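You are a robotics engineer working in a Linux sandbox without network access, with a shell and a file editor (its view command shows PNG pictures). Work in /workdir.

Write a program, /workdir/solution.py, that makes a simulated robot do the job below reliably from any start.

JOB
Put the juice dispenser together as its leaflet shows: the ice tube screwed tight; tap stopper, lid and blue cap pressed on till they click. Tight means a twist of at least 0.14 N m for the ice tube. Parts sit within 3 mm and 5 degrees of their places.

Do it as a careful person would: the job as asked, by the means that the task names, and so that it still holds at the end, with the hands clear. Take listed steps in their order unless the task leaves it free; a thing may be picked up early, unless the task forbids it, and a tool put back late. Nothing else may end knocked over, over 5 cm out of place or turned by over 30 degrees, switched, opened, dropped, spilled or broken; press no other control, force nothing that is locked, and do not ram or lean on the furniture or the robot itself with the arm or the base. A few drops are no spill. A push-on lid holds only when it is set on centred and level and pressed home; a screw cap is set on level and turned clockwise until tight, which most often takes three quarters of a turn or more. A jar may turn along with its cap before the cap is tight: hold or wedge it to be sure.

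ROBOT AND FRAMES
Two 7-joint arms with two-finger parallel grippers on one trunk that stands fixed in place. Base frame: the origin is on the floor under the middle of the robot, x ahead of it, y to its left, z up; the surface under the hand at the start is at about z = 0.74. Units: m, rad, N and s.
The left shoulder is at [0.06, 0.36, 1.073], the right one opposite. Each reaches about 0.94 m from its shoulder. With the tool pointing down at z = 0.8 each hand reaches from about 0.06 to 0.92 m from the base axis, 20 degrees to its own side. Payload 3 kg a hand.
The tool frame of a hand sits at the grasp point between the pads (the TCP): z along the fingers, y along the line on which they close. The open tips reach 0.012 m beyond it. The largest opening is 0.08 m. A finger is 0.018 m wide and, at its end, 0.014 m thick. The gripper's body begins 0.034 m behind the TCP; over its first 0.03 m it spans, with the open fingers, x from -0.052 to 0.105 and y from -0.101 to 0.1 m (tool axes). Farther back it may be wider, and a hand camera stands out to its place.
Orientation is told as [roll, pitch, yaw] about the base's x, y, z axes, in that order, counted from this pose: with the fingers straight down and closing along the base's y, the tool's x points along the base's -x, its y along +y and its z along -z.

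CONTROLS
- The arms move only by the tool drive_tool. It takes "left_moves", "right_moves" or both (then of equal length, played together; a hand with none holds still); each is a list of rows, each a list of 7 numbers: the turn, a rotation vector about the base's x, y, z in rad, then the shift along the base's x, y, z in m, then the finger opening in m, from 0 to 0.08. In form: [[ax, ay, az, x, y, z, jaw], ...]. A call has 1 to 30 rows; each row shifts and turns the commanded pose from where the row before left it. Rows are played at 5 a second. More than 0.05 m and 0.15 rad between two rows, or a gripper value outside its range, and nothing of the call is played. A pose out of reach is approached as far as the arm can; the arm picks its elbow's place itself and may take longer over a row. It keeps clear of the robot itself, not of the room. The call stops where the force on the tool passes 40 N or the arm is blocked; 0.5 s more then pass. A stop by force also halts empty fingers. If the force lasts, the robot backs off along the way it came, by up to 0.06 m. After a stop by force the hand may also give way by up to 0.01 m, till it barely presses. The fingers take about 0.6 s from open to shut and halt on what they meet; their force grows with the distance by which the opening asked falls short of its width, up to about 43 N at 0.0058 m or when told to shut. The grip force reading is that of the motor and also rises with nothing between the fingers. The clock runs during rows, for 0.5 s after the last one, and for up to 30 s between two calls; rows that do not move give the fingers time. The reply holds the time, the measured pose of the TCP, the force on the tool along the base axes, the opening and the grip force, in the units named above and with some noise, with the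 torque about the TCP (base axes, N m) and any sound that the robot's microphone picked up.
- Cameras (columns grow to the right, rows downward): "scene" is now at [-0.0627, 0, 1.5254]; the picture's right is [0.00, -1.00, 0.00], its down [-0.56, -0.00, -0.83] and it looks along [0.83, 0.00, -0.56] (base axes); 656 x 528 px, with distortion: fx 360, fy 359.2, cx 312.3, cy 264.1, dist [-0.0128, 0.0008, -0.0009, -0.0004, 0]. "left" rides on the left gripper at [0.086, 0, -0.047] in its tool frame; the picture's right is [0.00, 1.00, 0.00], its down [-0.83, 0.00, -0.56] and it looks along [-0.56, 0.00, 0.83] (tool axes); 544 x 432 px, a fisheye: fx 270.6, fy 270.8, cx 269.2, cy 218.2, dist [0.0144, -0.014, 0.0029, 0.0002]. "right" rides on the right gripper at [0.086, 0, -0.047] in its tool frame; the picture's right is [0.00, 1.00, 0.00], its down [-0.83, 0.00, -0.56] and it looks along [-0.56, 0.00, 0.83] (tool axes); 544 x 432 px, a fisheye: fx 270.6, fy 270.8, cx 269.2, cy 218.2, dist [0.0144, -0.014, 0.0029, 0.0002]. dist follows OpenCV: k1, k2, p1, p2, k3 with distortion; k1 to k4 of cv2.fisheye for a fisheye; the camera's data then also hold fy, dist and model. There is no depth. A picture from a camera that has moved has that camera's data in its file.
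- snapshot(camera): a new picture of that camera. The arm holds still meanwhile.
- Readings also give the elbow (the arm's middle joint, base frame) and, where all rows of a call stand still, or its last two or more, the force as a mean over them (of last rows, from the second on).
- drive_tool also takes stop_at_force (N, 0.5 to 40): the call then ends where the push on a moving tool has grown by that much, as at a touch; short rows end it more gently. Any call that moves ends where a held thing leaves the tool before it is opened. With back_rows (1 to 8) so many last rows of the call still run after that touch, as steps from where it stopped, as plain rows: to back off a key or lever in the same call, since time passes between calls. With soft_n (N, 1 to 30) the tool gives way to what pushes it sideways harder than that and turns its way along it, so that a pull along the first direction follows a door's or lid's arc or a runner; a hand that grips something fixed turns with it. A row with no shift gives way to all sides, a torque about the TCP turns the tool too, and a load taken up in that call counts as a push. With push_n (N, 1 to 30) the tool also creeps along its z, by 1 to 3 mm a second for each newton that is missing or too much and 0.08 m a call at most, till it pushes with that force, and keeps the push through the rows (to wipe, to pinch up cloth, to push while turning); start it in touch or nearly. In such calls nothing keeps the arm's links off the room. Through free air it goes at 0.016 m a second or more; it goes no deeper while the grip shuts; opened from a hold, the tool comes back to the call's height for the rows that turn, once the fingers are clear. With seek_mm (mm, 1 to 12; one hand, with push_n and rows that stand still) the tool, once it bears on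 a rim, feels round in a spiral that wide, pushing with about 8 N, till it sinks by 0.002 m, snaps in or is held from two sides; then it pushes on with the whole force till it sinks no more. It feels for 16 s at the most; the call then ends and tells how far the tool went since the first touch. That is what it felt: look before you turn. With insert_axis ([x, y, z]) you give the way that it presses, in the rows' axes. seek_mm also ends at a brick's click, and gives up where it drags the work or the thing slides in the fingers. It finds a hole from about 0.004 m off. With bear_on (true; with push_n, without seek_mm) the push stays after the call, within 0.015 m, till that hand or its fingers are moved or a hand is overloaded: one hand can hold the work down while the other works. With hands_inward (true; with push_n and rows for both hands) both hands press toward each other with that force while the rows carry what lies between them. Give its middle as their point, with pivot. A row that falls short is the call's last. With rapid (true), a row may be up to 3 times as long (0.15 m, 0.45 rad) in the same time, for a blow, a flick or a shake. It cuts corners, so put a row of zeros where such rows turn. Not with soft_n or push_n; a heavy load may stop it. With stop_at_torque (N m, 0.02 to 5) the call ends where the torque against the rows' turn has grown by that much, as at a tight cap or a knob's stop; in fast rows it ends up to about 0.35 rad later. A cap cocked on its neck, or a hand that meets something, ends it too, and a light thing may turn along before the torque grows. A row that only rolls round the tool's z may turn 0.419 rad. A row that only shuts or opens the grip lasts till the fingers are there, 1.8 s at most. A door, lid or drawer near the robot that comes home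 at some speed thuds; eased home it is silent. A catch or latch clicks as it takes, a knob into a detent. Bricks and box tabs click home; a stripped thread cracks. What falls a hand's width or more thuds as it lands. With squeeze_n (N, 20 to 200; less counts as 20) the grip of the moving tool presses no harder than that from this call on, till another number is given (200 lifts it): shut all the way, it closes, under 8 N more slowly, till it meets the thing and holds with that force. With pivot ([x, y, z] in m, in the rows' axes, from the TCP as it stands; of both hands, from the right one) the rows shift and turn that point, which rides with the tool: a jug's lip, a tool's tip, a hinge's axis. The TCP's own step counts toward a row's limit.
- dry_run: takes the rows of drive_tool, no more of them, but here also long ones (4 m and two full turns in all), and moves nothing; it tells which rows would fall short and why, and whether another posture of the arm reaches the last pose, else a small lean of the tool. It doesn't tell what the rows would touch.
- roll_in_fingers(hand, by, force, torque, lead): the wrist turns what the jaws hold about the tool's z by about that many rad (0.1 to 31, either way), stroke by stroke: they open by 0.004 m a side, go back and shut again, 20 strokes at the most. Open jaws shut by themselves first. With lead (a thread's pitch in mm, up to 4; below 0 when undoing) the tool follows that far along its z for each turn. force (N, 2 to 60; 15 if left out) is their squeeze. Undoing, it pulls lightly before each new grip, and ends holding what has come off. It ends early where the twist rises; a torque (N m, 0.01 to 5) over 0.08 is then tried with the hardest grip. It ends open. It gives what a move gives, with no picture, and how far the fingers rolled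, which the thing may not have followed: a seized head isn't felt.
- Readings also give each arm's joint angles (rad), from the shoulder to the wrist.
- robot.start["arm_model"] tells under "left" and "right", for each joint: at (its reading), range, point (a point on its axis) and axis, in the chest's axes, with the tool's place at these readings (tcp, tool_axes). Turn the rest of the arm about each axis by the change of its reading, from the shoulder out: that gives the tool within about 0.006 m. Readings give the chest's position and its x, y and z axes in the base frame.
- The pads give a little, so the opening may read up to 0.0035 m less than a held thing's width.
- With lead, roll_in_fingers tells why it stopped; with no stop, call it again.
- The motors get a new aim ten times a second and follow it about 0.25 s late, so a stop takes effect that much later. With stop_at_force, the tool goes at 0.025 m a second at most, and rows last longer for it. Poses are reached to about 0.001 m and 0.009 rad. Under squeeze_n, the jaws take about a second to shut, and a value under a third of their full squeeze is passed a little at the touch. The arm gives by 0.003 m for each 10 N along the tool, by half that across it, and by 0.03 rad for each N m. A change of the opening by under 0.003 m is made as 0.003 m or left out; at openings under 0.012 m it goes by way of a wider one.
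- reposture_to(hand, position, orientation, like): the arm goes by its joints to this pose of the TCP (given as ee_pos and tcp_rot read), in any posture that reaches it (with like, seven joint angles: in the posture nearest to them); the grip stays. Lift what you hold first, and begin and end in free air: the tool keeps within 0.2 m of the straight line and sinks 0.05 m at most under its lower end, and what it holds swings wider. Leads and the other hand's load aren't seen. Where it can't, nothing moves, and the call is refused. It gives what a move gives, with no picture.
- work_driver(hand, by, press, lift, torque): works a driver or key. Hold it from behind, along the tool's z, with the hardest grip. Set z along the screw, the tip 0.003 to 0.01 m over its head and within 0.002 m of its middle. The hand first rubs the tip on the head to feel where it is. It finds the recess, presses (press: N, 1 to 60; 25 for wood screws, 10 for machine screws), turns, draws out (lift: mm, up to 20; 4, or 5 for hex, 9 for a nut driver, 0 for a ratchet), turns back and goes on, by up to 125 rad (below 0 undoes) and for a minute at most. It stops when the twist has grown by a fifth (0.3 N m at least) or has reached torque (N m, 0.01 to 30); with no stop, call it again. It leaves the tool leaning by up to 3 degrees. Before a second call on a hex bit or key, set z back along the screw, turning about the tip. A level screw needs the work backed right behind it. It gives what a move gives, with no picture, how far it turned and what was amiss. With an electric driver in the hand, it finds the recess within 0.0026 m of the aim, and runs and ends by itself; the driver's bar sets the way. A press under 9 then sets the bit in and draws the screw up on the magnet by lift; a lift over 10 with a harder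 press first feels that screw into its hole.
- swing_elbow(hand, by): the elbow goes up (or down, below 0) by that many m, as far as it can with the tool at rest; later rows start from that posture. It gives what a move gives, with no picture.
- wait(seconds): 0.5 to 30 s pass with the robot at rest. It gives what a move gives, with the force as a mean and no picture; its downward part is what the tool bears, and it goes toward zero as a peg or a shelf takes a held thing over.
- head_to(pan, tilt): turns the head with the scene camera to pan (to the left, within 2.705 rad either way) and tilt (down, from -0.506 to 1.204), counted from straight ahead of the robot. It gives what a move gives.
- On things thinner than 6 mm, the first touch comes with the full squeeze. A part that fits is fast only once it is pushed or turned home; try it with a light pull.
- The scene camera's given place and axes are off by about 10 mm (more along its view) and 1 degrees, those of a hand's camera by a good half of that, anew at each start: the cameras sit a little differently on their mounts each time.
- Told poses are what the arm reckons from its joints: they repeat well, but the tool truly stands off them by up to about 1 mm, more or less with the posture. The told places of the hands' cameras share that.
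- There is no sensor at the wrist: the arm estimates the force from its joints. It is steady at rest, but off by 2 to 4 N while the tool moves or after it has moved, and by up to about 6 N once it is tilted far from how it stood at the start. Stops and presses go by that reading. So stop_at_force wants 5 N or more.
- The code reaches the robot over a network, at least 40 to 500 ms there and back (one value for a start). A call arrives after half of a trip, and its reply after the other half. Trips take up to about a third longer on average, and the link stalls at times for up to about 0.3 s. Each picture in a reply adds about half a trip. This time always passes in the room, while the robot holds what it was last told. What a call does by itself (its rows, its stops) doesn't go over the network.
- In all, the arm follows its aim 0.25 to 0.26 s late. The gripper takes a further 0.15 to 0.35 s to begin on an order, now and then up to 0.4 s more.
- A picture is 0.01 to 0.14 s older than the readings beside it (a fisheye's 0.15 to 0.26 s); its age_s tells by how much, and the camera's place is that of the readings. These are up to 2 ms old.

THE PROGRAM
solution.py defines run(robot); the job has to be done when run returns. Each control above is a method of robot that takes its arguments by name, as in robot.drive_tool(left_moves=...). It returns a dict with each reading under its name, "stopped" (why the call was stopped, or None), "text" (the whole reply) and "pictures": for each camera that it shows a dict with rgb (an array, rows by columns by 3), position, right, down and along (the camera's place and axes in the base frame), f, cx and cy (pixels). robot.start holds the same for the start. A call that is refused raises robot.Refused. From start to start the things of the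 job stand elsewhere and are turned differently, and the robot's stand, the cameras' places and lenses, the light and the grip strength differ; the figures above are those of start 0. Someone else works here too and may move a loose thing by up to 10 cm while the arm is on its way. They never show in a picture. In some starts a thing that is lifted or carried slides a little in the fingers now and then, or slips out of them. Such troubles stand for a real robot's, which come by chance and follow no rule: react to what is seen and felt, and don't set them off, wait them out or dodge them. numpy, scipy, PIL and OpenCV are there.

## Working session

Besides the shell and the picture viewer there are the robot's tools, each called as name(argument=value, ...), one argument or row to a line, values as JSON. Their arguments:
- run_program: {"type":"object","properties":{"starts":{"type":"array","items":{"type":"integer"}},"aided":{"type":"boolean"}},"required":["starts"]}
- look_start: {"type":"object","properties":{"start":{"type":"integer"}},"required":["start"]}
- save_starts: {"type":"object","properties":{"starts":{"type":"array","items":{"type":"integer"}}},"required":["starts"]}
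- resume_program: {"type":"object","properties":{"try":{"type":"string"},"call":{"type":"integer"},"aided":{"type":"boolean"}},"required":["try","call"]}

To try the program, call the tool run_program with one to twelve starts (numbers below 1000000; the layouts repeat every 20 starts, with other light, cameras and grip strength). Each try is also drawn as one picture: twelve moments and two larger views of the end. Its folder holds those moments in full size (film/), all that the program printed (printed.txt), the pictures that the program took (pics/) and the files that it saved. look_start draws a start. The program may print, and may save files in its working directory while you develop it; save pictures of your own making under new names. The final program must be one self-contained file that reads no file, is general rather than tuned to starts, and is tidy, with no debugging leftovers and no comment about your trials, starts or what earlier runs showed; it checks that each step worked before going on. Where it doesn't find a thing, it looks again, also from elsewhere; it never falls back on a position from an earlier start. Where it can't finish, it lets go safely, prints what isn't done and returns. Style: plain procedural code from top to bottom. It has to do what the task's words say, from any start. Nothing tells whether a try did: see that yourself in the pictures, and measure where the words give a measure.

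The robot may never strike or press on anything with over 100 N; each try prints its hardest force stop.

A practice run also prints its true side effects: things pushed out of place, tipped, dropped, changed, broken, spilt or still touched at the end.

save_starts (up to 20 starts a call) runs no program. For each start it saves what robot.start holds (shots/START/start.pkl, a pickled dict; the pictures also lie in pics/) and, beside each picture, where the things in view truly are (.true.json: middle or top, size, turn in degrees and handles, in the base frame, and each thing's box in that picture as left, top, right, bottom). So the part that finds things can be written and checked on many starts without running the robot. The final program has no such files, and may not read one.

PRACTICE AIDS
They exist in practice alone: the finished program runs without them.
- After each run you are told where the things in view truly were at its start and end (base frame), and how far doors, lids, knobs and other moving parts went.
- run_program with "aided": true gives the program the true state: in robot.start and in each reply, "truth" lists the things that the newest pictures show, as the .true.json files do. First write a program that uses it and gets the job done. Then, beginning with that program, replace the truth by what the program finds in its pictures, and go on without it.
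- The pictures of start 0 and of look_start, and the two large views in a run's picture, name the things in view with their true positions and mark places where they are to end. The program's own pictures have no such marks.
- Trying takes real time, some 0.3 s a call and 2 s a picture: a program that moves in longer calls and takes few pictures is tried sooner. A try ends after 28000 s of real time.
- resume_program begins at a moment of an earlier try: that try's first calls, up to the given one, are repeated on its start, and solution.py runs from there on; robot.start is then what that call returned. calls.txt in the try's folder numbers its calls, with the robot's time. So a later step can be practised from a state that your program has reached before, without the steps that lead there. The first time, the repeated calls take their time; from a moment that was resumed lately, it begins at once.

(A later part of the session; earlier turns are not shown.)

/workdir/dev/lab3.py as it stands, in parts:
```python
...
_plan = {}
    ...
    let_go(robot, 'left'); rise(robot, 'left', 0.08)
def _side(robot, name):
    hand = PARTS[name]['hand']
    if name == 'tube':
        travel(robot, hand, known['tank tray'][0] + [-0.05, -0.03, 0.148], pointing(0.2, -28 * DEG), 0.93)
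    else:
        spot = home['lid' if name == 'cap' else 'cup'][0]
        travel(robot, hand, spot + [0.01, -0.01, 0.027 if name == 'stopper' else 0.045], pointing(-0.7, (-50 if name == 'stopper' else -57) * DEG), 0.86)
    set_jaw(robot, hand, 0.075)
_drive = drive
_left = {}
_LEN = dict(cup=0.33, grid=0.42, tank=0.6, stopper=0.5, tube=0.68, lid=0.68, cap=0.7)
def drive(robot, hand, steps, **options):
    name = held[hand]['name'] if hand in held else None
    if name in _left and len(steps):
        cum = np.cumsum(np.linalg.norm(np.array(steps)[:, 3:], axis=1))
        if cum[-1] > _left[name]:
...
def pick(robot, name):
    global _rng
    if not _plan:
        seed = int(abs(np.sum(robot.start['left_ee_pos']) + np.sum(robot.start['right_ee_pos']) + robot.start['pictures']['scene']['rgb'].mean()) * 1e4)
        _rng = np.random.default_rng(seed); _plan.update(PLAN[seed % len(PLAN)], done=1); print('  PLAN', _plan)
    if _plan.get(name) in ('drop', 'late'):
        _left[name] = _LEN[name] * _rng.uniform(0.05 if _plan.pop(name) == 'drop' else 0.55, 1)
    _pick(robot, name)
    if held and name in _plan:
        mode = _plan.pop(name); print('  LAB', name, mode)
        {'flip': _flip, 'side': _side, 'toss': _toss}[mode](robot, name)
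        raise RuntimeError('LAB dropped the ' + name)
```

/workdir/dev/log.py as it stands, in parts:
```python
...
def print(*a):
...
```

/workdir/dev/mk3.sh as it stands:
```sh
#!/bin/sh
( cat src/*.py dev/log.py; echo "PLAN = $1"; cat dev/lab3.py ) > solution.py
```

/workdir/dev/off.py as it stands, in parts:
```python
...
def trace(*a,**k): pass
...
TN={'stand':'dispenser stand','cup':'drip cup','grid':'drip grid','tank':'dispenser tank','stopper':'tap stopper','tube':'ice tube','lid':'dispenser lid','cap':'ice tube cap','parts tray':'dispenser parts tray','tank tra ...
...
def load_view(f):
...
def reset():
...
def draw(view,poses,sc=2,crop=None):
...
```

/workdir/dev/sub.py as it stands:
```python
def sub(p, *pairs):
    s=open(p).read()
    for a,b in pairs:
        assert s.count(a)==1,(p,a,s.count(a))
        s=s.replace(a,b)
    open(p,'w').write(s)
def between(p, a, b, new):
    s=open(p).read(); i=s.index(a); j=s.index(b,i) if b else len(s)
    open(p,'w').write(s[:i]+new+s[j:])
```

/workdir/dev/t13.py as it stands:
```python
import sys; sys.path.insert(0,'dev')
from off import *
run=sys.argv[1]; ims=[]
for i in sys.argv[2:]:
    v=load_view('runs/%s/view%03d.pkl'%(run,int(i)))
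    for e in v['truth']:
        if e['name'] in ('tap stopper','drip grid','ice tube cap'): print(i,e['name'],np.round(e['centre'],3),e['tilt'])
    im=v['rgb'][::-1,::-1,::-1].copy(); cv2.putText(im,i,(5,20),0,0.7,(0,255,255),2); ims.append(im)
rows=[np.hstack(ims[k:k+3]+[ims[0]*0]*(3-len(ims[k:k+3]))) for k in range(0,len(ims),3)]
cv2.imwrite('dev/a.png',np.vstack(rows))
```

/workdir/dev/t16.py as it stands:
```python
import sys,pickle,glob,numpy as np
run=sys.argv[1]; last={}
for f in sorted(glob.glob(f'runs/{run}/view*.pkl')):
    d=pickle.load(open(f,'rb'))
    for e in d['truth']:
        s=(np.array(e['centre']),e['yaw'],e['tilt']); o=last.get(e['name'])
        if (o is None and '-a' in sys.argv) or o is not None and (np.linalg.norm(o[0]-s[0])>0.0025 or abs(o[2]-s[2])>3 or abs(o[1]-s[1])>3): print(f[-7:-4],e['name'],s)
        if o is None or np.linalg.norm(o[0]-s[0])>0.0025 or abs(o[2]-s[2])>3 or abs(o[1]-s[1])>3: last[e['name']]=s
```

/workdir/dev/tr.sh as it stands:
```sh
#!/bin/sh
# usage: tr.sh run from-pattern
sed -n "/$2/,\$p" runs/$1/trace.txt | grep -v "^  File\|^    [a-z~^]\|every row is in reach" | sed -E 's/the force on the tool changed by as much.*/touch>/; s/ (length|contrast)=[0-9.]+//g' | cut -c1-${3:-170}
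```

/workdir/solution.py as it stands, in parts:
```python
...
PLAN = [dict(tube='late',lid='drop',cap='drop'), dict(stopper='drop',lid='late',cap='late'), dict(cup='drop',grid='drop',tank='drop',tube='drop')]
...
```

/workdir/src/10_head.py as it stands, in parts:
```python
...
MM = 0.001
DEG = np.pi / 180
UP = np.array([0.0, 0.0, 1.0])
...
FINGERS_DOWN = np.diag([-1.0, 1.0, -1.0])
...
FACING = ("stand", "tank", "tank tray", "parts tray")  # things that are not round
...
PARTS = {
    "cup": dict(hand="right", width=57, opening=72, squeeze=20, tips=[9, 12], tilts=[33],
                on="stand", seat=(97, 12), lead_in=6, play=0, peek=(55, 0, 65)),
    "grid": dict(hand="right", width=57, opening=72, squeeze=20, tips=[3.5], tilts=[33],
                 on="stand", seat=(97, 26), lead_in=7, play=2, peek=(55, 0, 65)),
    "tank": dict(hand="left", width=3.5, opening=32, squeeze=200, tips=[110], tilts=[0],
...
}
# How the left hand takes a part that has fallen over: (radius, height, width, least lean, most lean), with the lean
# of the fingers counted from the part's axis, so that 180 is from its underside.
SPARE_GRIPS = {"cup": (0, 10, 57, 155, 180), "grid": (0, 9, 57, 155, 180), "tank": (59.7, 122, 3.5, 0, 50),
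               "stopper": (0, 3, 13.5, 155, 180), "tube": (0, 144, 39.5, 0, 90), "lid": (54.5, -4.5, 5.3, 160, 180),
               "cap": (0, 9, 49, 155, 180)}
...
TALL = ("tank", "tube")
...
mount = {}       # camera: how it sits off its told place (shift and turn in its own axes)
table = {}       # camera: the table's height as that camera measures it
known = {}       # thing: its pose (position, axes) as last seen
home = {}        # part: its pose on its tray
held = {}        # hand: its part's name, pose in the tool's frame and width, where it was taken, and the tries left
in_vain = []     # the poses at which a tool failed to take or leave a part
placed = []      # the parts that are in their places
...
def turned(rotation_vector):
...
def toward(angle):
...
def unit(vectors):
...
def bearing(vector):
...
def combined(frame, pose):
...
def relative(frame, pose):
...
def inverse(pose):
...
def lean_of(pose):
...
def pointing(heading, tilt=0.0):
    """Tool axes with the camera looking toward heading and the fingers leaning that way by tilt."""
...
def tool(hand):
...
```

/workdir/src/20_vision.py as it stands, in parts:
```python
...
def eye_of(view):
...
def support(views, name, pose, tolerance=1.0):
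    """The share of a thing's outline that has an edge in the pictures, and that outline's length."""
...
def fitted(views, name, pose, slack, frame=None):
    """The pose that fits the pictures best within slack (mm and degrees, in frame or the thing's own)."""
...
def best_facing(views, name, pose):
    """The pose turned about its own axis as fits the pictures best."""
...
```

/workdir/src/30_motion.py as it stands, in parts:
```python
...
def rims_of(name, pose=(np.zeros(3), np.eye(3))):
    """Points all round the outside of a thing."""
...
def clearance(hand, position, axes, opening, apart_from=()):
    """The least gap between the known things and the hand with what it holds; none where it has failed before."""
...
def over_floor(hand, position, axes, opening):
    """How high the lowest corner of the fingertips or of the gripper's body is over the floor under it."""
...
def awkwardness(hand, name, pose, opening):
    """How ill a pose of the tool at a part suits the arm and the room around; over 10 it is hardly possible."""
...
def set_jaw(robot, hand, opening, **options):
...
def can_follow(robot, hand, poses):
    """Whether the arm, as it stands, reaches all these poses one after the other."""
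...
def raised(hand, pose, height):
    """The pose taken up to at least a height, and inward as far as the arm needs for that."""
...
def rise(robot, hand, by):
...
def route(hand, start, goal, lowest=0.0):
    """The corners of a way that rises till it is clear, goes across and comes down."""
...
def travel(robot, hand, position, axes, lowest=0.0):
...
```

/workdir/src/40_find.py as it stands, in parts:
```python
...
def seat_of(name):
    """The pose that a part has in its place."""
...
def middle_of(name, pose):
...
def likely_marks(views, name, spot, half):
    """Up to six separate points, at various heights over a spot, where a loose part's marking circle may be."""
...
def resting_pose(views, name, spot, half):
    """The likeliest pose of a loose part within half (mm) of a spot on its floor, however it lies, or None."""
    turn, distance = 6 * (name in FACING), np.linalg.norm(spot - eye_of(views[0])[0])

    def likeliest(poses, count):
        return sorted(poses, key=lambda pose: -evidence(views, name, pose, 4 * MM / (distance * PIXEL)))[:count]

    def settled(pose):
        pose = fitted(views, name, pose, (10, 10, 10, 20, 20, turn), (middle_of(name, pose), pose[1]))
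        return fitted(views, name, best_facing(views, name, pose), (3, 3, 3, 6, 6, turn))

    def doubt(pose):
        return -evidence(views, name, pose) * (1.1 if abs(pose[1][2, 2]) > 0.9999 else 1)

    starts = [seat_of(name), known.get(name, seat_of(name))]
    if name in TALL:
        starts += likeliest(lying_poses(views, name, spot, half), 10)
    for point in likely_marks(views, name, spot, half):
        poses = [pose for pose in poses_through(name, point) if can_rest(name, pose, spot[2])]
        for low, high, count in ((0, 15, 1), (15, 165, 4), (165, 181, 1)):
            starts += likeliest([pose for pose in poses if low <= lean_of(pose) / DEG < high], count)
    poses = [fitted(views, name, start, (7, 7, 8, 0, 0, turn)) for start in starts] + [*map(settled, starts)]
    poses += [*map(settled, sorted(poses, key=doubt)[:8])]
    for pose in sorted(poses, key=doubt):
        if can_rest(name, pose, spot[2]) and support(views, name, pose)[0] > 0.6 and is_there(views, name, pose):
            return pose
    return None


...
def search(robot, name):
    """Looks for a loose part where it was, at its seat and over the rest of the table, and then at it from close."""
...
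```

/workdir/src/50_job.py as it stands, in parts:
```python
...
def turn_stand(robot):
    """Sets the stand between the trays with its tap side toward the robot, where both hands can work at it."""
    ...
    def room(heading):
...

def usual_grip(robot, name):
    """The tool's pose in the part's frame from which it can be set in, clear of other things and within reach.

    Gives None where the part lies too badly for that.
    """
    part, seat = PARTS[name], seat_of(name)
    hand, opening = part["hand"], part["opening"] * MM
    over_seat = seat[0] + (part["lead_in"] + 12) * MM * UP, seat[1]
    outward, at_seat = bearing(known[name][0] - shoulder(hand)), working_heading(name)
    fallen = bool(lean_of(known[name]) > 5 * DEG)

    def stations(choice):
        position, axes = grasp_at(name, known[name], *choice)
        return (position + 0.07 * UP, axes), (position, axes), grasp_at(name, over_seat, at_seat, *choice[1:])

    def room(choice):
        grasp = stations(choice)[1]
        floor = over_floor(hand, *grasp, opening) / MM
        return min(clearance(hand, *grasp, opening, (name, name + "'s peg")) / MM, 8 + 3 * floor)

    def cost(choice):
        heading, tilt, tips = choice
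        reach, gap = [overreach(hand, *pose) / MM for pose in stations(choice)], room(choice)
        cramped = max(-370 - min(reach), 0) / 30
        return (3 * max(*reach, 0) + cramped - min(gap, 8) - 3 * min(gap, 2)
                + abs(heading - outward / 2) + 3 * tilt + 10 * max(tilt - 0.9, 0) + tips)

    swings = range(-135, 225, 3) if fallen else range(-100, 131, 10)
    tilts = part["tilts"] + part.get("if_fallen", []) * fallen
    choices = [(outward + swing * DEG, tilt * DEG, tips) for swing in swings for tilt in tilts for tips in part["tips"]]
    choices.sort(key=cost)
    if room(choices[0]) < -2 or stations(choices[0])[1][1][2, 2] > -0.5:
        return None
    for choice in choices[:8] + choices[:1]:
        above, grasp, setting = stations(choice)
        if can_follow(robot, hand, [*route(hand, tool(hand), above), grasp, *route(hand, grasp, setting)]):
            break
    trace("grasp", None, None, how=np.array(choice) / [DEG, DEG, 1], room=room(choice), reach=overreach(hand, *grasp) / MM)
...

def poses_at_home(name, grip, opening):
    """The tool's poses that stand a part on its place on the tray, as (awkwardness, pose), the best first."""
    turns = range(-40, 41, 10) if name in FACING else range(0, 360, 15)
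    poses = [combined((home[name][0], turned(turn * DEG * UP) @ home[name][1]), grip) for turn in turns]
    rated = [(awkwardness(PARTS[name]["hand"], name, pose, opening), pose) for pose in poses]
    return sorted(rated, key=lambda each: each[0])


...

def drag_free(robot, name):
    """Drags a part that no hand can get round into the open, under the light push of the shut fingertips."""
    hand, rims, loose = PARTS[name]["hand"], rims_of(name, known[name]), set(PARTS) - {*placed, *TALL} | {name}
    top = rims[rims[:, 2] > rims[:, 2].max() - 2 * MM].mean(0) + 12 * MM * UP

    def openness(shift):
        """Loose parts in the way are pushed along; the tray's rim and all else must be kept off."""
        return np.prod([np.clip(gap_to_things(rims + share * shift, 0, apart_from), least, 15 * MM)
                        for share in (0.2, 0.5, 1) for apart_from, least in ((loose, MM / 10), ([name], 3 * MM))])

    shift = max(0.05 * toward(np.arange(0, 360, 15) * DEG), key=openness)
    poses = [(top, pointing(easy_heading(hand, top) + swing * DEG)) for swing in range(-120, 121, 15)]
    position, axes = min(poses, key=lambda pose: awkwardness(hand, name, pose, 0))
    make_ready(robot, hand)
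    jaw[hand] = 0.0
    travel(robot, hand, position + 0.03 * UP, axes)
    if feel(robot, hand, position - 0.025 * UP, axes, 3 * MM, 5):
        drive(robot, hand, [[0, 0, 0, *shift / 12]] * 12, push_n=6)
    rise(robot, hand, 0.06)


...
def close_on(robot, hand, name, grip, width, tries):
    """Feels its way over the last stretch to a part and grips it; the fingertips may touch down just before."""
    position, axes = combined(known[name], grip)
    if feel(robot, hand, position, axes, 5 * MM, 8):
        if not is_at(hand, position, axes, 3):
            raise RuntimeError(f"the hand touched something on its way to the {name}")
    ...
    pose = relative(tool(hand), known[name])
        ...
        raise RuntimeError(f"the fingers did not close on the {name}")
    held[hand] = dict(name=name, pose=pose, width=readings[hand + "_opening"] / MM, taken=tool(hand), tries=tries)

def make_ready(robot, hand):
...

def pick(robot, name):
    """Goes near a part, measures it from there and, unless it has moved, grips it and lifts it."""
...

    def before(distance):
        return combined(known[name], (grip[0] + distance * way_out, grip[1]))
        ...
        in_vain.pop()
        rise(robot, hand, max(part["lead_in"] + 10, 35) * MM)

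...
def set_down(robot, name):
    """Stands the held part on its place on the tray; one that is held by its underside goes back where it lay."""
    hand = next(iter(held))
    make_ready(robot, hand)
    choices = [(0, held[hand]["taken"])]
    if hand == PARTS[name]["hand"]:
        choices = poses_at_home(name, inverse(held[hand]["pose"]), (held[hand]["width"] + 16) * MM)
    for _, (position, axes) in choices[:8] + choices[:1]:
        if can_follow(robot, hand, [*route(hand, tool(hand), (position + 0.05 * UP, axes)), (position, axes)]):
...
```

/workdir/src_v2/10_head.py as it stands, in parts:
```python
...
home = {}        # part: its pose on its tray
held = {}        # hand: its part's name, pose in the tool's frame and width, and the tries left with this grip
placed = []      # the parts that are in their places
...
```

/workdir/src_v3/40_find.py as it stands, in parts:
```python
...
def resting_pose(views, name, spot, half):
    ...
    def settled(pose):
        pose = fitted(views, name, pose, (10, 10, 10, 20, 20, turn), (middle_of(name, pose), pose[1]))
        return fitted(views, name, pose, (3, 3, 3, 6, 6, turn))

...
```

```bash
cd /workdir && python3 - <<'EOF'
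exec(open('dev/sub.py').read())
P='src/50_job.py'
sub(P, ('''def usual_grip(robot, name):
    """The tool's pose in the part's frame from which it can be set in, clear of other things and within reach.

    Gives None where the part lies too badly for that.
    """
''', '''def top_grip(robot, name, tilts):
    """The tool's pose, in the part's frame, that takes it by its top with one of the tilts; None if there is no room."""
'''),
('''    fallen = bool(lean_of(known[name]) > 5 * DEG)

''', '''
'''),
('''    swings = range(-135, 225, 3) if fallen else range(-100, 131, 10)
    tilts = part["tilts"] + part.get("if_fallen", []) * fallen
''', '''    swings = range(-100, 131, 10)
    if lean_of(known[name]) > 5 * DEG:
        swings, tilts = range(-135, 225, 3), tilts + part.get("if_fallen", [])
'''))
between(P, 'def poses_at_home(', 'def drag_free(', '''def poses_on_tray(hand, name, grip, opening):
    """The tool's poses that stand a part on the tray, as (awkwardness, pose), the best first.

    The part goes on its own place or, where it is held by its underside, upside down on a flat one that is free.
    """
    position, axes = home[name]
    if grip[1][2, 2] > 0.5:
        position = home["lid" if name in ("lid", "cap") else "cup"][0] + rims_of(name)[:, 2].max() * UP
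        axes = FINGERS_DOWN
    turns = range(-40, 41, 10) if name in FACING else range(0, 360, 15)
    poses = [combined((position, turned(turn * DEG * UP) @ axes), grip) for turn in turns]
    return sorted(((awkwardness(hand, name, pose, opening), pose) for pose in poses), key=lambda each: each[0])


def spare_grip(robot, hand, name):
    """The tool's pose, in the part's frame, that best takes a part which has fallen over; None if none does."""
    radius, height, width, least, most = SPARE_GRIPS[name]
    opening = (width + 16) * MM
    level = bearing(np.cross(known[name][1][:, 2], UP) @ known[name][1])
    choices = []
    for around in level + np.arange(0, 360, 15) * DEG:
        for lean in np.outer(np.arange(least, most + 1, 5), (DEG, -DEG)).flat:
            for heading in (around - np.pi / 2, around + np.pi / 2)[:2 if radius else 1]:
                grip = (radius * toward(around) + height * UP) * MM, pointing(heading, lean)
                position, axes = combined(known[name], grip)
                if axes[2, 2] < -0.6:
                    short = np.clip((MM - over_floor(hand, position, axes, opening)) / -axes[2, 2], 0, 12 * MM)
                    pose = position - short * axes[:, 2], axes
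                    askew = 0 if radius else abs(axes[2, 1])
                    cost = awkwardness(hand, name, pose, opening) + 0.3 * short / MM + 8 * askew
                    choices.append((cost, relative(known[name], pose)))
    choices = sorted(choices, key=lambda choice: choice[0])[:60]
    if name in TALL:
        choices.sort(key=lambda choice: choice[0] + poses_on_tray(hand, name, choice[1], opening)[0][0])
    for cost, grip in choices[:10]:
        position, axes = combined(known[name], grip)
        before = position - 0.07 * axes[:, 2], axes
        trace("spare", hand, None, cost=cost, at=position / MM, z=axes[:, 2] * 10, floor=over_floor(hand, position, axes, opening) / MM, room=clearance(hand, position, axes, opening, (name, name + "'s peg")) / MM) if grip is choices[0][1] or cost < 25 else 0
        way = [*route(hand, tool(hand), before), (position, axes), raised(hand, (position, axes), 1.0)]
        if cost < 25 and can_follow(robot, hand, way):
            return grip
    return None


''')
sub(P, ('''    position, axes = min(poses, key=lambda pose: awkwardness(hand, name, pose, 0))
    make_ready(robot, hand)
''', '''    position, axes = min(poses, key=lambda pose: awkwardness(hand, name, pose, 0))
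    if awkwardness(hand, name, (position, axes), 0) > 25:
        return
    make_ready(robot, hand)
'''),
(''', taken=tool(hand), tries=tries)''', ''', tries=tries)'''))
between(P, 'def pick(', '    def before(distance):', '''def choose_grip(robot, name):
    """The hand, grip, width and opening that take a part as it lies, and how many tries at its seat that is good for.

    A grip with no tries only serves to stand the part on the tray or to turn it over.
    """
    part = PARTS[name]
    make_ready(robot, part["hand"])
    for tilts, tries in ((part["tilts"], 2), ([0, 15], 0))[:1 if name in TALL else 2]:
        if grip := top_grip(robot, name, tilts):
            return part["hand"], grip, part["width"], part["opening"], tries
    for hand in ("left", "right")[:1 if name in TALL else 2]:
        make_ready(robot, hand)
        if grip := spare_grip(robot, hand, name):
            return hand, grip, SPARE_GRIPS[name][2], SPARE_GRIPS[name][2] + 16, 0
    drag_free(robot, name)
    raise RuntimeError(f"the {name} lay where no hand could get round it")


def pick(robot, name):
    """Goes near a part, measures it from there and, unless it has moved, grips it and lifts it."""
    if "tank" not in placed:
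        turn_stand(robot)
    if name not in known:
        search(robot, name)
    hand, grip, width, opening, tries = choose_grip(robot, name)
    way_out, closing = -grip[1][:, 2], grip[1][:, 1]
    if tries:
        way_out = UP if name == "tank" else unit(np.cross(closing, np.cross(known[name][1][2], closing)))

''')
sub(P, ('''max(part["lead_in"] + 10, 35) * MM)''', '''max(PARTS[name]["lead_in"] + 10, 35) * MM)'''),
('''    """Stands the held part on its place on the tray; one that is held by its underside goes back where it lay."""
''', '''    """Stands the held part on the tray, from where it can be taken anew."""
'''),
('''    choices = [(0, held[hand]["taken"])]
    if hand == PARTS[name]["hand"]:
        choices = poses_at_home(name, inverse(held[hand]["pose"]), (held[hand]["width"] + 16) * MM)
''', '''    choices = poses_on_tray(hand, name, inverse(held[hand]["pose"]), (held[hand]["width"] + 16) * MM)
'''))
sub('src/10_head.py', ('''# hand: its part's name, pose in the tool's frame and width, where it was taken, and the tries left''', '''# hand: its part's name, pose in the tool's frame and width, and the tries left with this grip'''),
('''# How the left hand takes a part that has fallen over''', '''# How a hand takes a part that has fallen over'''),
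('''(54.5, -4.5, 5.3, 160, 180)''','''(54.5, -4.5, 5.3, 145, 180)'''))
EOF
cat > dev/t19.py <<'EOF'
import sys; sys.path.insert(0,'dev')
from off import *
import off
from multiprocessing import Pool
def one(case):
    run,i,name=case.split(':'); i=int(i)
    vs=[load_view(f'runs/{run}/view{k:03d}.pkl') for k in (i,i+1)]
    reset(); mount.update(vs[0]['mount']); table.update(vs[0]['table']); known.update(vs[0]['known']); known.pop(name,None)
    e=[e for v in vs for e in v['truth'] if e['name']==TN[name]]
    if not e: return f'{run} {i} unseen'
    e=e[0]; c=np.array(e['centre']); close=np.linalg.norm(eye_of(vs[0])[0]-c)<0.2
    floor=table[vs[0]['camera']]
    if c[2]>0.87: floor=seat_of(name)[0][2]+(PARTS[name]['lead_in']-42)*MM
    spot=np.array([c[0]+0.003,c[1]+0.002,floor]); half=20 if close else 80 if floor>0.8 else 220
    if '-v' in sys.argv:
        print('marks',[((p-c)/MM).round() for p in likely_marks(vs,name,spot,half)])
    t=time.time(); pose=resting_pose(vs,name,spot,half); t=time.time()-t
    s=f"{run} {i} {name} d={np.linalg.norm(eye_of(vs[0])[0]-c):.2f} tilt {e['tilt']} "
    if pose is None: return s+'NONE'
    err=(middle_of(name,pose)+(pose[1][:,0]*0.0235 if name=='tank' else 0)-c)/MM; bad=np.linalg.norm(err)>3.5 or abs(lean_of(pose)/DEG-e['tilt'])>8
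    cv2.imwrite('dev/b.png',np.hstack([draw(v,{name:pose},1) for v in vs]))
    return s+'-> %.0f err %s share %.2f %.0fs %s'%(lean_of(pose)/DEG,err.round(1),support(vs,name,pose)[0],t,'BAD'*int(bad))
if __name__=='__main__':
    cases=[a for a in sys.argv[1:] if a!='-v']
    if '-v' in sys.argv:
        off.trace=lambda tag,n,p,**k: print("     ",tag,p[0]*1000,round(lean_of(p)/DEG),{a:round(float(b),2) for a,b in k.items()})
        for c in cases: print(one(c))
    else:
        cv2.setNumThreads(1)
        for s in Pool(2).map(one,cases,1): print(s)
EOF
grep -A12 "LAB at" runs/033_start237/trace.txt | grep view | head -4; python3 dev/t19.py 033_start234:{57,59,61,63,65}:tank 033_start237:{36,38,40}:lid
```

```text
[view 35 right t=435 call 222]
[view 36 right t=440 call 225]
[view 37 right t=465 call 228]
[view 38 right t=470 call 231]
033_start234 57 tank d=0.45 tilt 93 -> 91 err [-1.7 -1.9  0.9] share 0.77 131s 
033_start234 59 tank d=0.47 tilt 93 NONE
033_start234 61 tank d=0.54 tilt 93 -> 168 err [ 14.2 -48.4  39.5] share 0.64 62s BAD
033_start234 63 tank d=0.44 tilt 93 NONE
033_start234 65 tank d=0.42 tilt 93 -> 91 err [-1.3 -2.1  1.4] share 0.75 177s 
033_start237 36 lid d=0.19 tilt 25 -> 26 err [-0.2 -0.6  1.4] share 0.76 39s 
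033_start237 38 lid d=0.19 tilt 25 -> 26 err [ 0.6 -0.4  0.5] share 0.81 37s 
033_start237 40 lid d=0.21 tilt 25 -> 26 err [0.5 0.2 0.4] share 0.84 31s 
```

```bash
cd /workdir && python3 - <<'EOF'
exec(open('dev/sub.py').read())
sub('src/40_find.py', ('return fitted(views, name, best_facing(views, name, pose), (3, 3, 3, 6, 6, turn))','return fitted(views, name, pose, (3, 3, 3, 6, 6, turn))'),
('''    poses += [*map(settled, sorted(poses, key=doubt)[:8])]
''','''    poses += [settled(best_facing(views, name, pose)) for pose in sorted(poses, key=doubt)[:8]]
'''))
between('dev/lab3.py','def _side(','_drive = drive','''def _side(robot, name):
    hand = PARTS[name]['hand']
    if name == 'tube':
        travel(robot, hand, known['tank tray'][0] + [-0.05, -0.03, 0.148], pointing(0.2, -28 * DEG), 0.93)
    elif name == 'tank':
        h = _rng.uniform(-1.2, 0.3); t = _rng.choice([-1, 1]) * 48 * DEG
        a = pointing(h, t); p = known['tank tray'][0] + [-0.03, 0.0, 0]
        low = rims_of(name, combined((p, a), held[hand]['pose']))
        travel(robot, hand, p - (low.mean(0) - p) * [1, 1, 0] + (p[2] + 0.012 - low[:, 2].min()) * UP, a, 0.93)
    else:
        spot = home['lid' if name == 'cap' else 'cup'][0]
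        travel(robot, hand, spot + [0.01, -0.01, 0.027 if name == 'stopper' else 0.045], pointing(-0.7, (-50 if name == 'stopper' else -57) * DEG), 0.86)
    set_jaw(robot, hand, 0.075)
    if name == 'tank': rise(robot, hand, 0.1)
''')
sub('dev/lab3.py',("""    if _plan.get(name) in ('drop', 'late'):
        _left[name] = _LEN[name] * _rng.uniform(0.05 if _plan.pop(name) == 'drop' else 0.55, 1)
""","""    if _plan.get(name) == 'skip':
        placed.append(name); return
    if _plan.get(name) in ('drop', 'late'):
        _left[name] = _LEN[name] * _rng.uniform(0.05 if _plan.pop(name) == 'drop' else 0.6, 0.92)
"""))
s=open('dev/lab3.py').read()
s=s.replace("""        placed.append(name); return
""","""        if 'tank' not in placed: turn_stand(robot)
        _skipped.add(name); return
""")+'''_skipped = set()
_see = see_through
def see_through(robot, name):
    if _plan.get('stop') == name: return False
    if name == 'cup' and not _plan: _init(robot)
    return True if _plan.get(name) == 'skip' else _see(robot, name)
def _init(robot):
    global _rng
    seed = int(abs(np.sum(robot.start['left_ee_pos']) + np.sum(robot.start['right_ee_pos']) + robot.start['pictures']['scene']['rgb'].mean()) * 1e4)
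    _rng = np.random.default_rng(seed); _plan.update(PLAN[seed % len(PLAN)], done=1); print('  PLAN', _plan)
'''
a=s.index("    global _rng\n    if not _plan:"); b=s.index("    if _plan.get(name) in ('drop'")
s=s[:a]+s[b:]
open('dev/lab3.py','w').write(s)
EOF
tail -22 dev/lab3.py; python3 dev/t19.py 033_start234:{57,65}:tank 033_start231:x 2>/dev/null | head -0; python3 dev/t19.py 033_start234:{57,65}:tank 032_start231:{39,41}:tube 031_start215:{26,28,69,71}:stopper
```

```text
def _toss(robot, name):
    hand = PARTS[name]['hand']; p, a = tool(hand)
    travel(robot, hand, p + 0.03 * toward(_rng.uniform(0, 7)) + 0.03 * UP, a @ turned([0, _rng.uniform(-0.3, 0.5), 0]))
    set_jaw(robot, hand, 0.08)
def pick(robot, name):
    if _plan.get(name) in ('drop', 'late'):
        _left[name] = _LEN[name] * _rng.uniform(0.05 if _plan.pop(name) == 'drop' else 0.6, 0.92)
    _pick(robot, name)
    if held and name in _plan:
        mode = _plan.pop(name); print('  LAB', name, mode)
        {'flip': _flip, 'side': _side, 'toss': _toss}[mode](robot, name)
        raise RuntimeError('LAB dropped the ' + name)
_skipped = set()
_see = see_through
def see_through(robot, name):
    if _plan.get('stop') == name: return False
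    if name == 'cup' and not _plan: _init(robot)
    return True if _plan.get(name) == 'skip' else _see(robot, name)
def _init(robot):
    global _rng
    seed = int(abs(np.sum(robot.start['left_ee_pos']) + np.sum(robot.start['right_ee_pos']) + robot.start['pictures']['scene']['rgb'].mean()) * 1e4)
    _rng = np.random.default_rng(seed); _plan.update(PLAN[seed % len(PLAN)], done=1); print('  PLAN', _plan)
033_start234 57 tank d=0.45 tilt 93 -> 91 err [-1.7 -1.9  1. ] share 0.76 95s 
033_start234 65 tank d=0.42 tilt 93 -> 91 err [-1.3 -2.   1.2] share 0.75 109s 
032_start231 39 tube d=0.45 tilt 0 -> 1 err [ 1.  -0.6 -1.5] share 0.81 47s 
032_start231 41 tube d=0.26 tilt 0 -> 0 err [ 0.5 -0.4  0. ] share 0.81 48s 
031_start215 26 stopper d=0.35 tilt 90 -> 94 err [ 1.2 -0.3 -0.2] share 0.82 45s 
031_start215 28 stopper d=0.14 tilt 90 NONE
031_start215 69 stopper d=0.34 tilt 175 -> 180 err [ 0.3 -0.5  0.5] share 0.73 42s 
031_start215 71 stopper d=0.13 tilt 175 -> 175 err [ 0.4 -0.2 -0.9] share 0.77 38s 
```

```bash
cd /workdir && python3 dev/t19.py -v 031_start215:28:stopper | head -12; python3 dev/t13.py 031_start215 28 29
```

```text
marks [array([-8., -4.,  3.]), array([-5., -4., -9.]), array([-8., -4., 23.]), array([-17.,   3.,  37.]), array([-2., -3., 49.]), array([-17.,   1.,  49.])]
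031_start215 28 stopper d=0.14 tilt 90 NONE
28 drip grid [0.46 0.19 0.77] 0
28 tap stopper [0.45 0.05 0.76] 90
28 ice tube cap [ 0.52 -0.14  0.75] 0
29 drip grid [0.46 0.19 0.77] 0
29 tap stopper [0.45 0.05 0.76] 90
29 ice tube cap [ 0.52 -0.14  0.75] 0
```

View /workdir/dev/a.png

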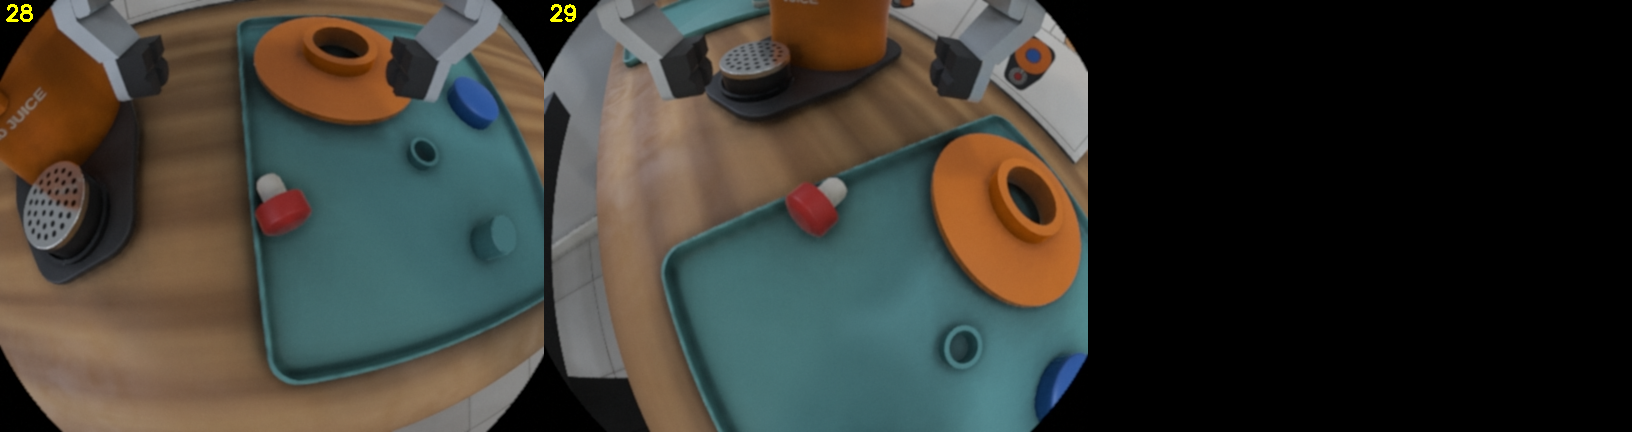

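```bash
cd /workdir && sh dev/mk3.sh "[dict(grid='drop',tank='side',stopper='skip',tube='late',lid='flip',cap='flip')]"; python3 -m py_compile solution.py
```

```text
(no output)
```

run_program(
  starts=[241,243,256,248],
  aided=true,
)

```text
start 241: the program ran to its end; ended at 1279 s after 487 calls; force stops 0; side effects: none; picture: runs/034_start241/film.png
truly, at the start (base frame, m): dispenser stand middle [0.493, 0.116, 0.808], turned 63.0 degrees; drip cup middle [0.406, -0.119, 0.754], turned -89.0 degrees; drip grid middle [0.41, -0.213, 0.773], turned -89.0 degrees; dispenser tank middle [0.497, 0.427, 0.811], turned -81.0 degrees; tap stopper middle [0.478, -0.177, 0.759], turned -89.0 degrees; ice tube middle [0.578, 0.318, 0.828], turned -81.0 degrees; dispenser lid middle [0.564, -0.132, 0.759], turned -89.0 degrees; ice tube cap middle [0.53, -0.256, 0.753], turned -89.0 degrees; dispenser leaflet middle [0.783, 0.066, 0.873], turned -89.0 degrees; dispenser tank tray middle [0.482, 0.384, 0.747], turned -81.0 degrees; ripe mango bottle middle [0.585, -0.56, 0.814], turned -40.0 degrees; green mango bottle middle [0.745, -0.56, 0.814], turned 10.0 degrees; green mango bottle middle [0.585, -0.645, 0.814], turned -15.0 degrees; mango milk bottle middle [0.745, -0.645, 0.814], turned 35.0 degrees; dispenser parts tray middle [0.498, -0.181, 0.754], turned -89.0 degrees
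truly, at the end (base frame, m): dispenser stand middle [0.476, 0.099, 0.808], turned -67.0 degrees; drip cup middle [0.419, 0.075, 0.762], turned -21.0 degrees; drip grid middle [0.419, 0.075, 0.771], turned -60.0 degrees; dispenser tank middle [0.487, 0.104, 0.912], turned -68.0 degrees; tap stopper middle [0.477, -0.177, 0.759], turned -89.0 degrees; ice tube middle [0.509, 0.112, 0.934], turned -59.0 degrees; dispenser lid middle [0.509, 0.112, 0.986], turned -36.0 degrees; ice tube cap middle [0.509, 0.112, 1.016], turned -88.0 degrees; dispenser tank tray middle [0.484, 0.386, 0.747], turned -82.0 degrees; ripe mango bottle middle [0.585, -0.56, 0.814], turned -40.0 degrees; dispenser parts tray middle [0.498, -0.181, 0.754], turned -89.0 degrees; green mango bottle middle [0.585, -0.645, 0.814], turned -15.0 degrees
Trouble: the right hand was stopped: LAB left the tool
Trouble: the hand touched something on its way to the grid
Trouble: the hand touched something on its way to the grid
Trouble: the left hand was stopped: stopped in row 1 (left hand): the held thing left the tool; the commanded pose is now the measured one
Trouble: the left hand was stopped: LAB left the tool
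Trouble: LAB dropped the lid
Trouble: LAB dropped the cap
Not done: stopper.

start 243: the program ran to its end; ended at 1120 s after 433 calls; force stops 0; side effects: none; picture: runs/034_start243/film.png
truly, at the start (base frame, m): dispenser stand middle [0.58, 0.116, 0.808], turned -90.0 degrees; drip cup middle [0.447, -0.052, 0.754], turned -85.0 degrees; drip grid middle [0.457, -0.146, 0.773], turned -85.0 degrees; dispenser tank middle [0.552, 0.469, 0.811], turned -88.0 degrees; tap stopper middle [0.522, -0.106, 0.759], turned -85.0 degrees; ice tube middle [0.618, 0.351, 0.828], turned -88.0 degrees; dispenser lid middle [0.606, -0.055, 0.759], turned -85.0 degrees; ice tube cap middle [0.579, -0.181, 0.753], turned -85.0 degrees; dispenser parts tray middle [0.542, -0.109, 0.754], turned -85.0 degrees; dispenser leaflet middle [0.849, 0.141, 0.873], turned -81.0 degrees; dispenser tank tray middle [0.531, 0.428, 0.747], turned -88.0 degrees; ripe mango bottle middle [0.635, -0.51, 0.814], turned -40.0 degrees
truly, at the end (base frame, m): dispenser stand middle [0.567, 0.155, 0.808], turned -73.0 degrees; drip cup middle [0.51, 0.137, 0.762], turned -63.0 degrees; drip grid middle [0.509, 0.138, 0.771], turned 176.0 degrees; dispenser tank middle [0.58, 0.159, 0.912], turned -73.0 degrees; tap stopper middle [0.522, -0.106, 0.759], turned -85.0 degrees; ice tube middle [0.602, 0.166, 0.934], turned -85.0 degrees; dispenser lid middle [0.602, 0.166, 0.986], turned -49.0 degrees; ice tube cap middle [0.602, 0.166, 1.016], turned -97.0 degrees; dispenser tank tray middle [0.531, 0.428, 0.747], turned -88.0 degrees; ripe mango bottle middle [0.635, -0.51, 0.814], turned -40.0 degrees; green mango bottle middle [0.635, -0.595, 0.814],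 turned -15.0 degrees
Trouble: the right hand was stopped: LAB left the tool
Trouble: the left hand was stopped: stopped in row 3 (left hand): the force on the tool changed by as much as was asked; the commanded pose now lies on the row's line, as far along as the tool got
Trouble: the tube is not where it was
Trouble: the left hand was stopped: LAB left the tool
Trouble: LAB dropped the lid
Trouble: LAB dropped the cap
Not done: stopper.

start 256: the program ran to its end; ended at 750 s after 340 calls; force stops 0; side effects: jd drip on the floor; picture: runs/034_start256/film.png
truly, at the start (base frame, m): dispenser stand middle [0.498, 0.131, 0.808], turned 65.0 degrees; drip cup middle [0.407, -0.089, 0.754], turned -90.0 degrees; drip grid middle [0.409, -0.184, 0.773], turned -90.0 degrees; dispenser tank middle [0.497, 0.436, 0.811], turned -90.0 degrees; tap stopper middle [0.477, -0.149, 0.759], turned -90.0 degrees; ice tube middle [0.56, 0.316, 0.828], turned -90.0 degrees; dispenser lid middle [0.565, -0.106, 0.759], turned -90.0 degrees; ice tube cap middle [0.527, -0.229, 0.753], turned -90.0 degrees; dispenser leaflet middle [0.801, 0.078, 0.873], turned -95.0 degrees; dispenser parts tray middle [0.497, -0.154, 0.754], turned -90.0 degrees; ripe mango bottle middle [0.585, -0.56, 0.814], turned -40.0 degrees
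truly, at the end (base frame, m): dispenser stand middle [0.482, 0.118, 0.808], turned -69.0 degrees; drip cup middle [0.092, -0.704, 0.01], turned -66.0 degrees; drip grid middle [0.428, 0.094, 0.757], turned 123.0 degrees; dispenser tank middle [0.497, 0.436, 0.811], turned -90.0 degrees; tap stopper middle [0.477, -0.149, 0.759], turned -90.0 degrees; ice tube middle [0.56, 0.316, 0.828], turned -90.0 degrees; dispenser lid middle [0.565, -0.106, 0.759], turned -90.0 degrees; ice tube cap middle [0.527, -0.229, 0.753], turned -90.0 degrees; dispenser tank tray middle [0.475, 0.397, 0.747], turned -90.0 degrees; ripe mango bottle middle [0.585, -0.56, 0.814], turned -40.0 degrees; dispenser parts tray middle [0.497, -0.154, 0.754], turned -90.0 degrees; green mango bottle middle [0.585, -0.645, 0.814], turned -15.0 degrees
Trouble: the right hand was stopped: LAB left the tool
Trouble: the grid is not seen in its place
Trouble: the right hand was stopped: stopped in row 2 (right hand): the force on the tool changed by as much as was asked; the commanded pose now lies on the row's line, as far along as the tool got
Trouble: the grid is not seen in its place
Trouble: the grid is not where it was
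Trouble: the fingers did not close on the grid
Trouble: the fingers did not close on the grid
Trouble: the fingers did not close on the grid
Not done: grid, tank, stopper, tube, lid, cap.

start 248: the program ran to its end; ended at 733 s after 249 calls; force stops 0; side effects: jd grid on the floor; picture: runs/034_start248/film.png
truly, at the start (base frame, m): dispenser stand middle [0.681, 0.126, 0.808], turned -78.0 degrees; drip cup middle [0.605, -0.085, 0.754], turned -90.0 degrees; drip grid middle [0.607, -0.18, 0.773], turned -90.0 degrees; dispenser tank middle [0.719, 0.436, 0.811], turned -90.0 degrees; tap stopper middle [0.675, -0.145, 0.759], turned -90.0 degrees; ice tube middle [0.782, 0.316, 0.828], turned -90.0 degrees; dispenser lid middle [0.763, -0.102, 0.759], turned -90.0 degrees; ice tube cap middle [0.725, -0.225, 0.753], turned -90.0 degrees; dispenser tank tray middle [0.697, 0.396, 0.747], turned -90.0 degrees; dispenser parts tray middle [0.695, -0.15, 0.754], turned -90.0 degrees; ripe mango bottle middle [0.785, -0.56, 0.814], turned -40.0 degrees
truly, at the end (base frame, m): dispenser stand middle [0.683, 0.126, 0.808], turned -78.0 degrees; drip cup middle [0.623, 0.114, 0.762], turned -75.0 degrees; drip grid middle [0.23, 0.182, 0.005], turned -132.0 degrees; dispenser tank middle [0.719, 0.436, 0.811], turned -90.0 degrees; tap stopper middle [0.675, -0.145, 0.759], turned -90.0 degrees; ice tube middle [0.782, 0.316, 0.828], turned -90.0 degrees; dispenser lid middle [0.763, -0.102, 0.759], turned -90.0 degrees; ice tube cap middle [0.725, -0.225, 0.753], turned -90.0 degrees
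Trouble: the right hand was stopped: LAB left the tool
Trouble: the hand touched something on its way to the grid
Trouble: the grid is not where it was
Trouble: the grid is not where it was
Trouble: the fingers did not close on the grid
Trouble: the grid lay where no hand could get round it
Trouble: the grid lay where no hand could get round it
Trouble: the grid lay where no hand could get round it
Not done: grid, tank, stopper, tube, lid, cap.
```

```bash
cd /workdir && sh dev/tr.sh 034_start256 "= grid" 130 | grep -v "is_there\|^  END" | grep -v "^\[view.*right" | head -36; python3 dev/t16.py 034_start256 | grep "drip" | tail -12 | sed 's/array//'; sh dev/tr.sh 034_start248 "= grid" 130 | grep -v "is_there\|^  END" | grep -v "^\[view.*right" | head -30; python3 dev/t16.py 034_start248 | grep "drip grid" | tail -12| sed 's/array//'
```

```text
  ===== grid 
  grasp  how=(-73.4 33.0 3.5) room=16.10 reach=-344.41
  shut  opening=56.60
  LAB lets go of grid row 8 of 13
  LAB at (380.9 16.6 843.1) seat (423.4 96.5 766.1)
Trouble: the right hand was stopped: LAB left the tool
  resting grid ERR(-0.0 -0.7 0.6) tilt 0.5/0 share=0.83 lean=0.45
  grasp  how=(50.0 0.0 3.5) room=8.99 reach=-281.78
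  shut  opening=56.60
  grip grid ERR(-0.0 0.3 0.4) tilt 0.8/0 share=0.85 shift=(-1.1 -1.0 3.8) turn=(-0.7 -0.3 -0.4)
    <call 126 drive_tool t=244.5: stopped in row 12 (right hand): touch>
  set down grid ERR(-1.1 -0.3 -46.3) tilt 0.1/0 proud=(0.3 -0.5 -0.2)
  grasp  how=(-73.4 33.0 3.5) room=16.10 reach=-344.41
  shut  opening=56.40
  grip grid ERR(-0.9 -0.2 0.4) tilt 0.5/0 share=0.76 shift=(0.4 -0.5 -0.5) turn=(0.0 -0.5 0.1)
  grip grid ERR(-1.4 -2.3 -0.3) tilt 5.6/3 share=0.70 shift=(3.1 -1.0 1.0) turn=(0.3 5.7 -0.2)
    <call 146 drive_tool t=273.9: stopped in row 7 (right hand): touch>
  lowered  touched=True proud=(0.9 0.4 2.5) heard=[]
  seat  off=(5.3 1.3 -3.6) turn=(-1.8 0.9 -0.0)
Trouble: the grid is not seen in its place
  resting grid ERR(-0.3 -0.2 0.4) tilt 6.9/9 share=0.93 lean=6.89
  grasp  how=(27.4 33.0 3.5) room=8.17 reach=-302.80
  shut  opening=56.80
  grip grid ERR(-1.7 -1.1 15.2) tilt 0.4/46 share=0.39 shift=(-4.0 -0.6 -14.3) turn=(0.3 0.5 0.4)
    <call 187 drive_tool t=360.4: stopped in row 2 (right hand): touch>
Trouble: the right hand was stopped: stopped in row 2 (right hand): touch>
    <call 192 drive_tool t=369.2: heard: thud, thud>
  grip grid ERR(-3.7 -3.6 17.5) tilt 0.4/14 share=0.43 shift=(0.1 -1.2 0.4) turn=(0.2 -0.7 -0.3)
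  grip grid ERR(-4.3 -4.4 6.5) tilt 2.3/14 share=0.45 shift=(7.3 -0.6 9.6) turn=(-0.7 2.1 -0.4)
    <call 202 drive_tool t=387.2: stopped in row 8 (right hand): touch>
  lowered  touched=True proud=(-0.1 -0.3 -1.5) heard=['heard: thud, thud']
  seat  off=(-3.7 1.0 -4.0) turn=(0.3 1.5 0.0)
Trouble: the grid is not seen in its place
  resting grid ERR(-5.4 -6.9 14.5) tilt 35.3/0 share=0.73 lean=35.33
  grasp  how=(60.5 0.0 3.5) room=2.94 reach=-285.08
Trouble: the grid is not where it was
023 drip grid (([ 0.411, -0.185,  0.82 ]), 30.0, 0)
024 drip grid (([ 0.409, -0.186,  0.773]), 31.0, 0)
025 drip grid (([0.373, 0.077, 0.836]), 124.0, 0)
026 drip grid (([0.424, 0.097, 0.786]), 123.0, 3)
027 drip grid (([0.427, 0.099, 0.775]), 123.0, 9)
033 drip grid (([0.37 , 0.076, 0.836]), 120.0, 46)
034 drip cup (([ 0.092, -0.704,  0.01 ]), -66.0, 0)
034 drip grid (([0.378, 0.079, 0.82 ]), 122.0, 14)
035 drip grid (([0.428, 0.1  , 0.77 ]), 122.0, 14)
036 drip grid (([0.428, 0.1  , 0.757]), 122.0, 0)
048 drip grid (([0.426, 0.102, 0.757]), 120.0, 0)
059 drip grid (([0.428, 0.094, 0.757]), 123.0, 0)
  ===== grid 
  grasp  how=(8.1 33.0 3.5) room=37.95 reach=-305.28
  shut  opening=56.40
  grip grid ERR(1.2 -0.6 -0.1) tilt 0.8/0 share=0.79 shift=(-0.4 -1.0 0.4) turn=(-0.1 -0.8 -0.2)
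  LAB lets go of grid row 1 of 2
    <call 77 drive_tool t=129.5: heard: thud, thud>
  LAB at (590.7 106.8 802.1) seat (622.6 113.7 766.7)
Trouble: the right hand was stopped: LAB left the tool
  resting grid ERR(391.7 -67.2 767.7) tilt 180.0/180 share=0.86 lean=180.00
  spare left cost=7.50 at=(621.7 114.8 769.2) z=(4.2 0.0 -9.1) floor=13.80 room=1.08
[view 21 left t=209 call 102]
    <call 104 drive_tool t=213.6: stopped in row 8 (left hand): touch>
Trouble: the hand touched something on its way to the grid
  resting grid ERR(394.1 -66.9 768.1) tilt 180.0/180 share=0.87 lean=180.00
  spare left cost=17.42 at=(624.1 115.1 769.6) z=(3.7 2.1 -9.1) floor=14.19 room=-1.53
[view 26 left t=292 call 128]
Trouble: the grid is not where it was
  resting grid ERR(394.1 -67.0 768.0) tilt 180.0/180 share=0.88 lean=180.00
  spare left cost=17.47 at=(624.1 115.0 769.5) z=(3.7 2.1 -9.1) floor=14.15 room=-1.55
[view 31 left t=365 call 152]
Trouble: the grid is not where it was
  resting grid ERR(393.7 -67.1 768.7) tilt 180.0/180 share=0.88 lean=180.00
  spare left cost=15.90 at=(623.7 114.9 770.2) z=(3.7 2.1 -9.1) floor=14.80 room=-1.10
[view 36 left t=444 call 176]
  shut  opening=67.00
Trouble: the fingers did not close on the grid
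  resting grid ERR(394.4 -68.5 767.5) tilt 180.0/180 share=0.82 lean=180.00
  spare left cost=27.96 at=(624.4 113.5 769.0) z=(0.8 -0.2 -10.0) floor=15.59 room=-5.00
  spare right cost=27.77 at=(624.4 113.5 769.0) z=(0.6 0.6 -10.0) floor=15.99 room=-5.00
Trouble: the grid lay where no hand could get round it
016 drip grid (([0.567, 0.101, 0.837]), -86.0, 0)
017 drip grid (([0.23 , 0.182, 0.005]), -132.0, 180)
```

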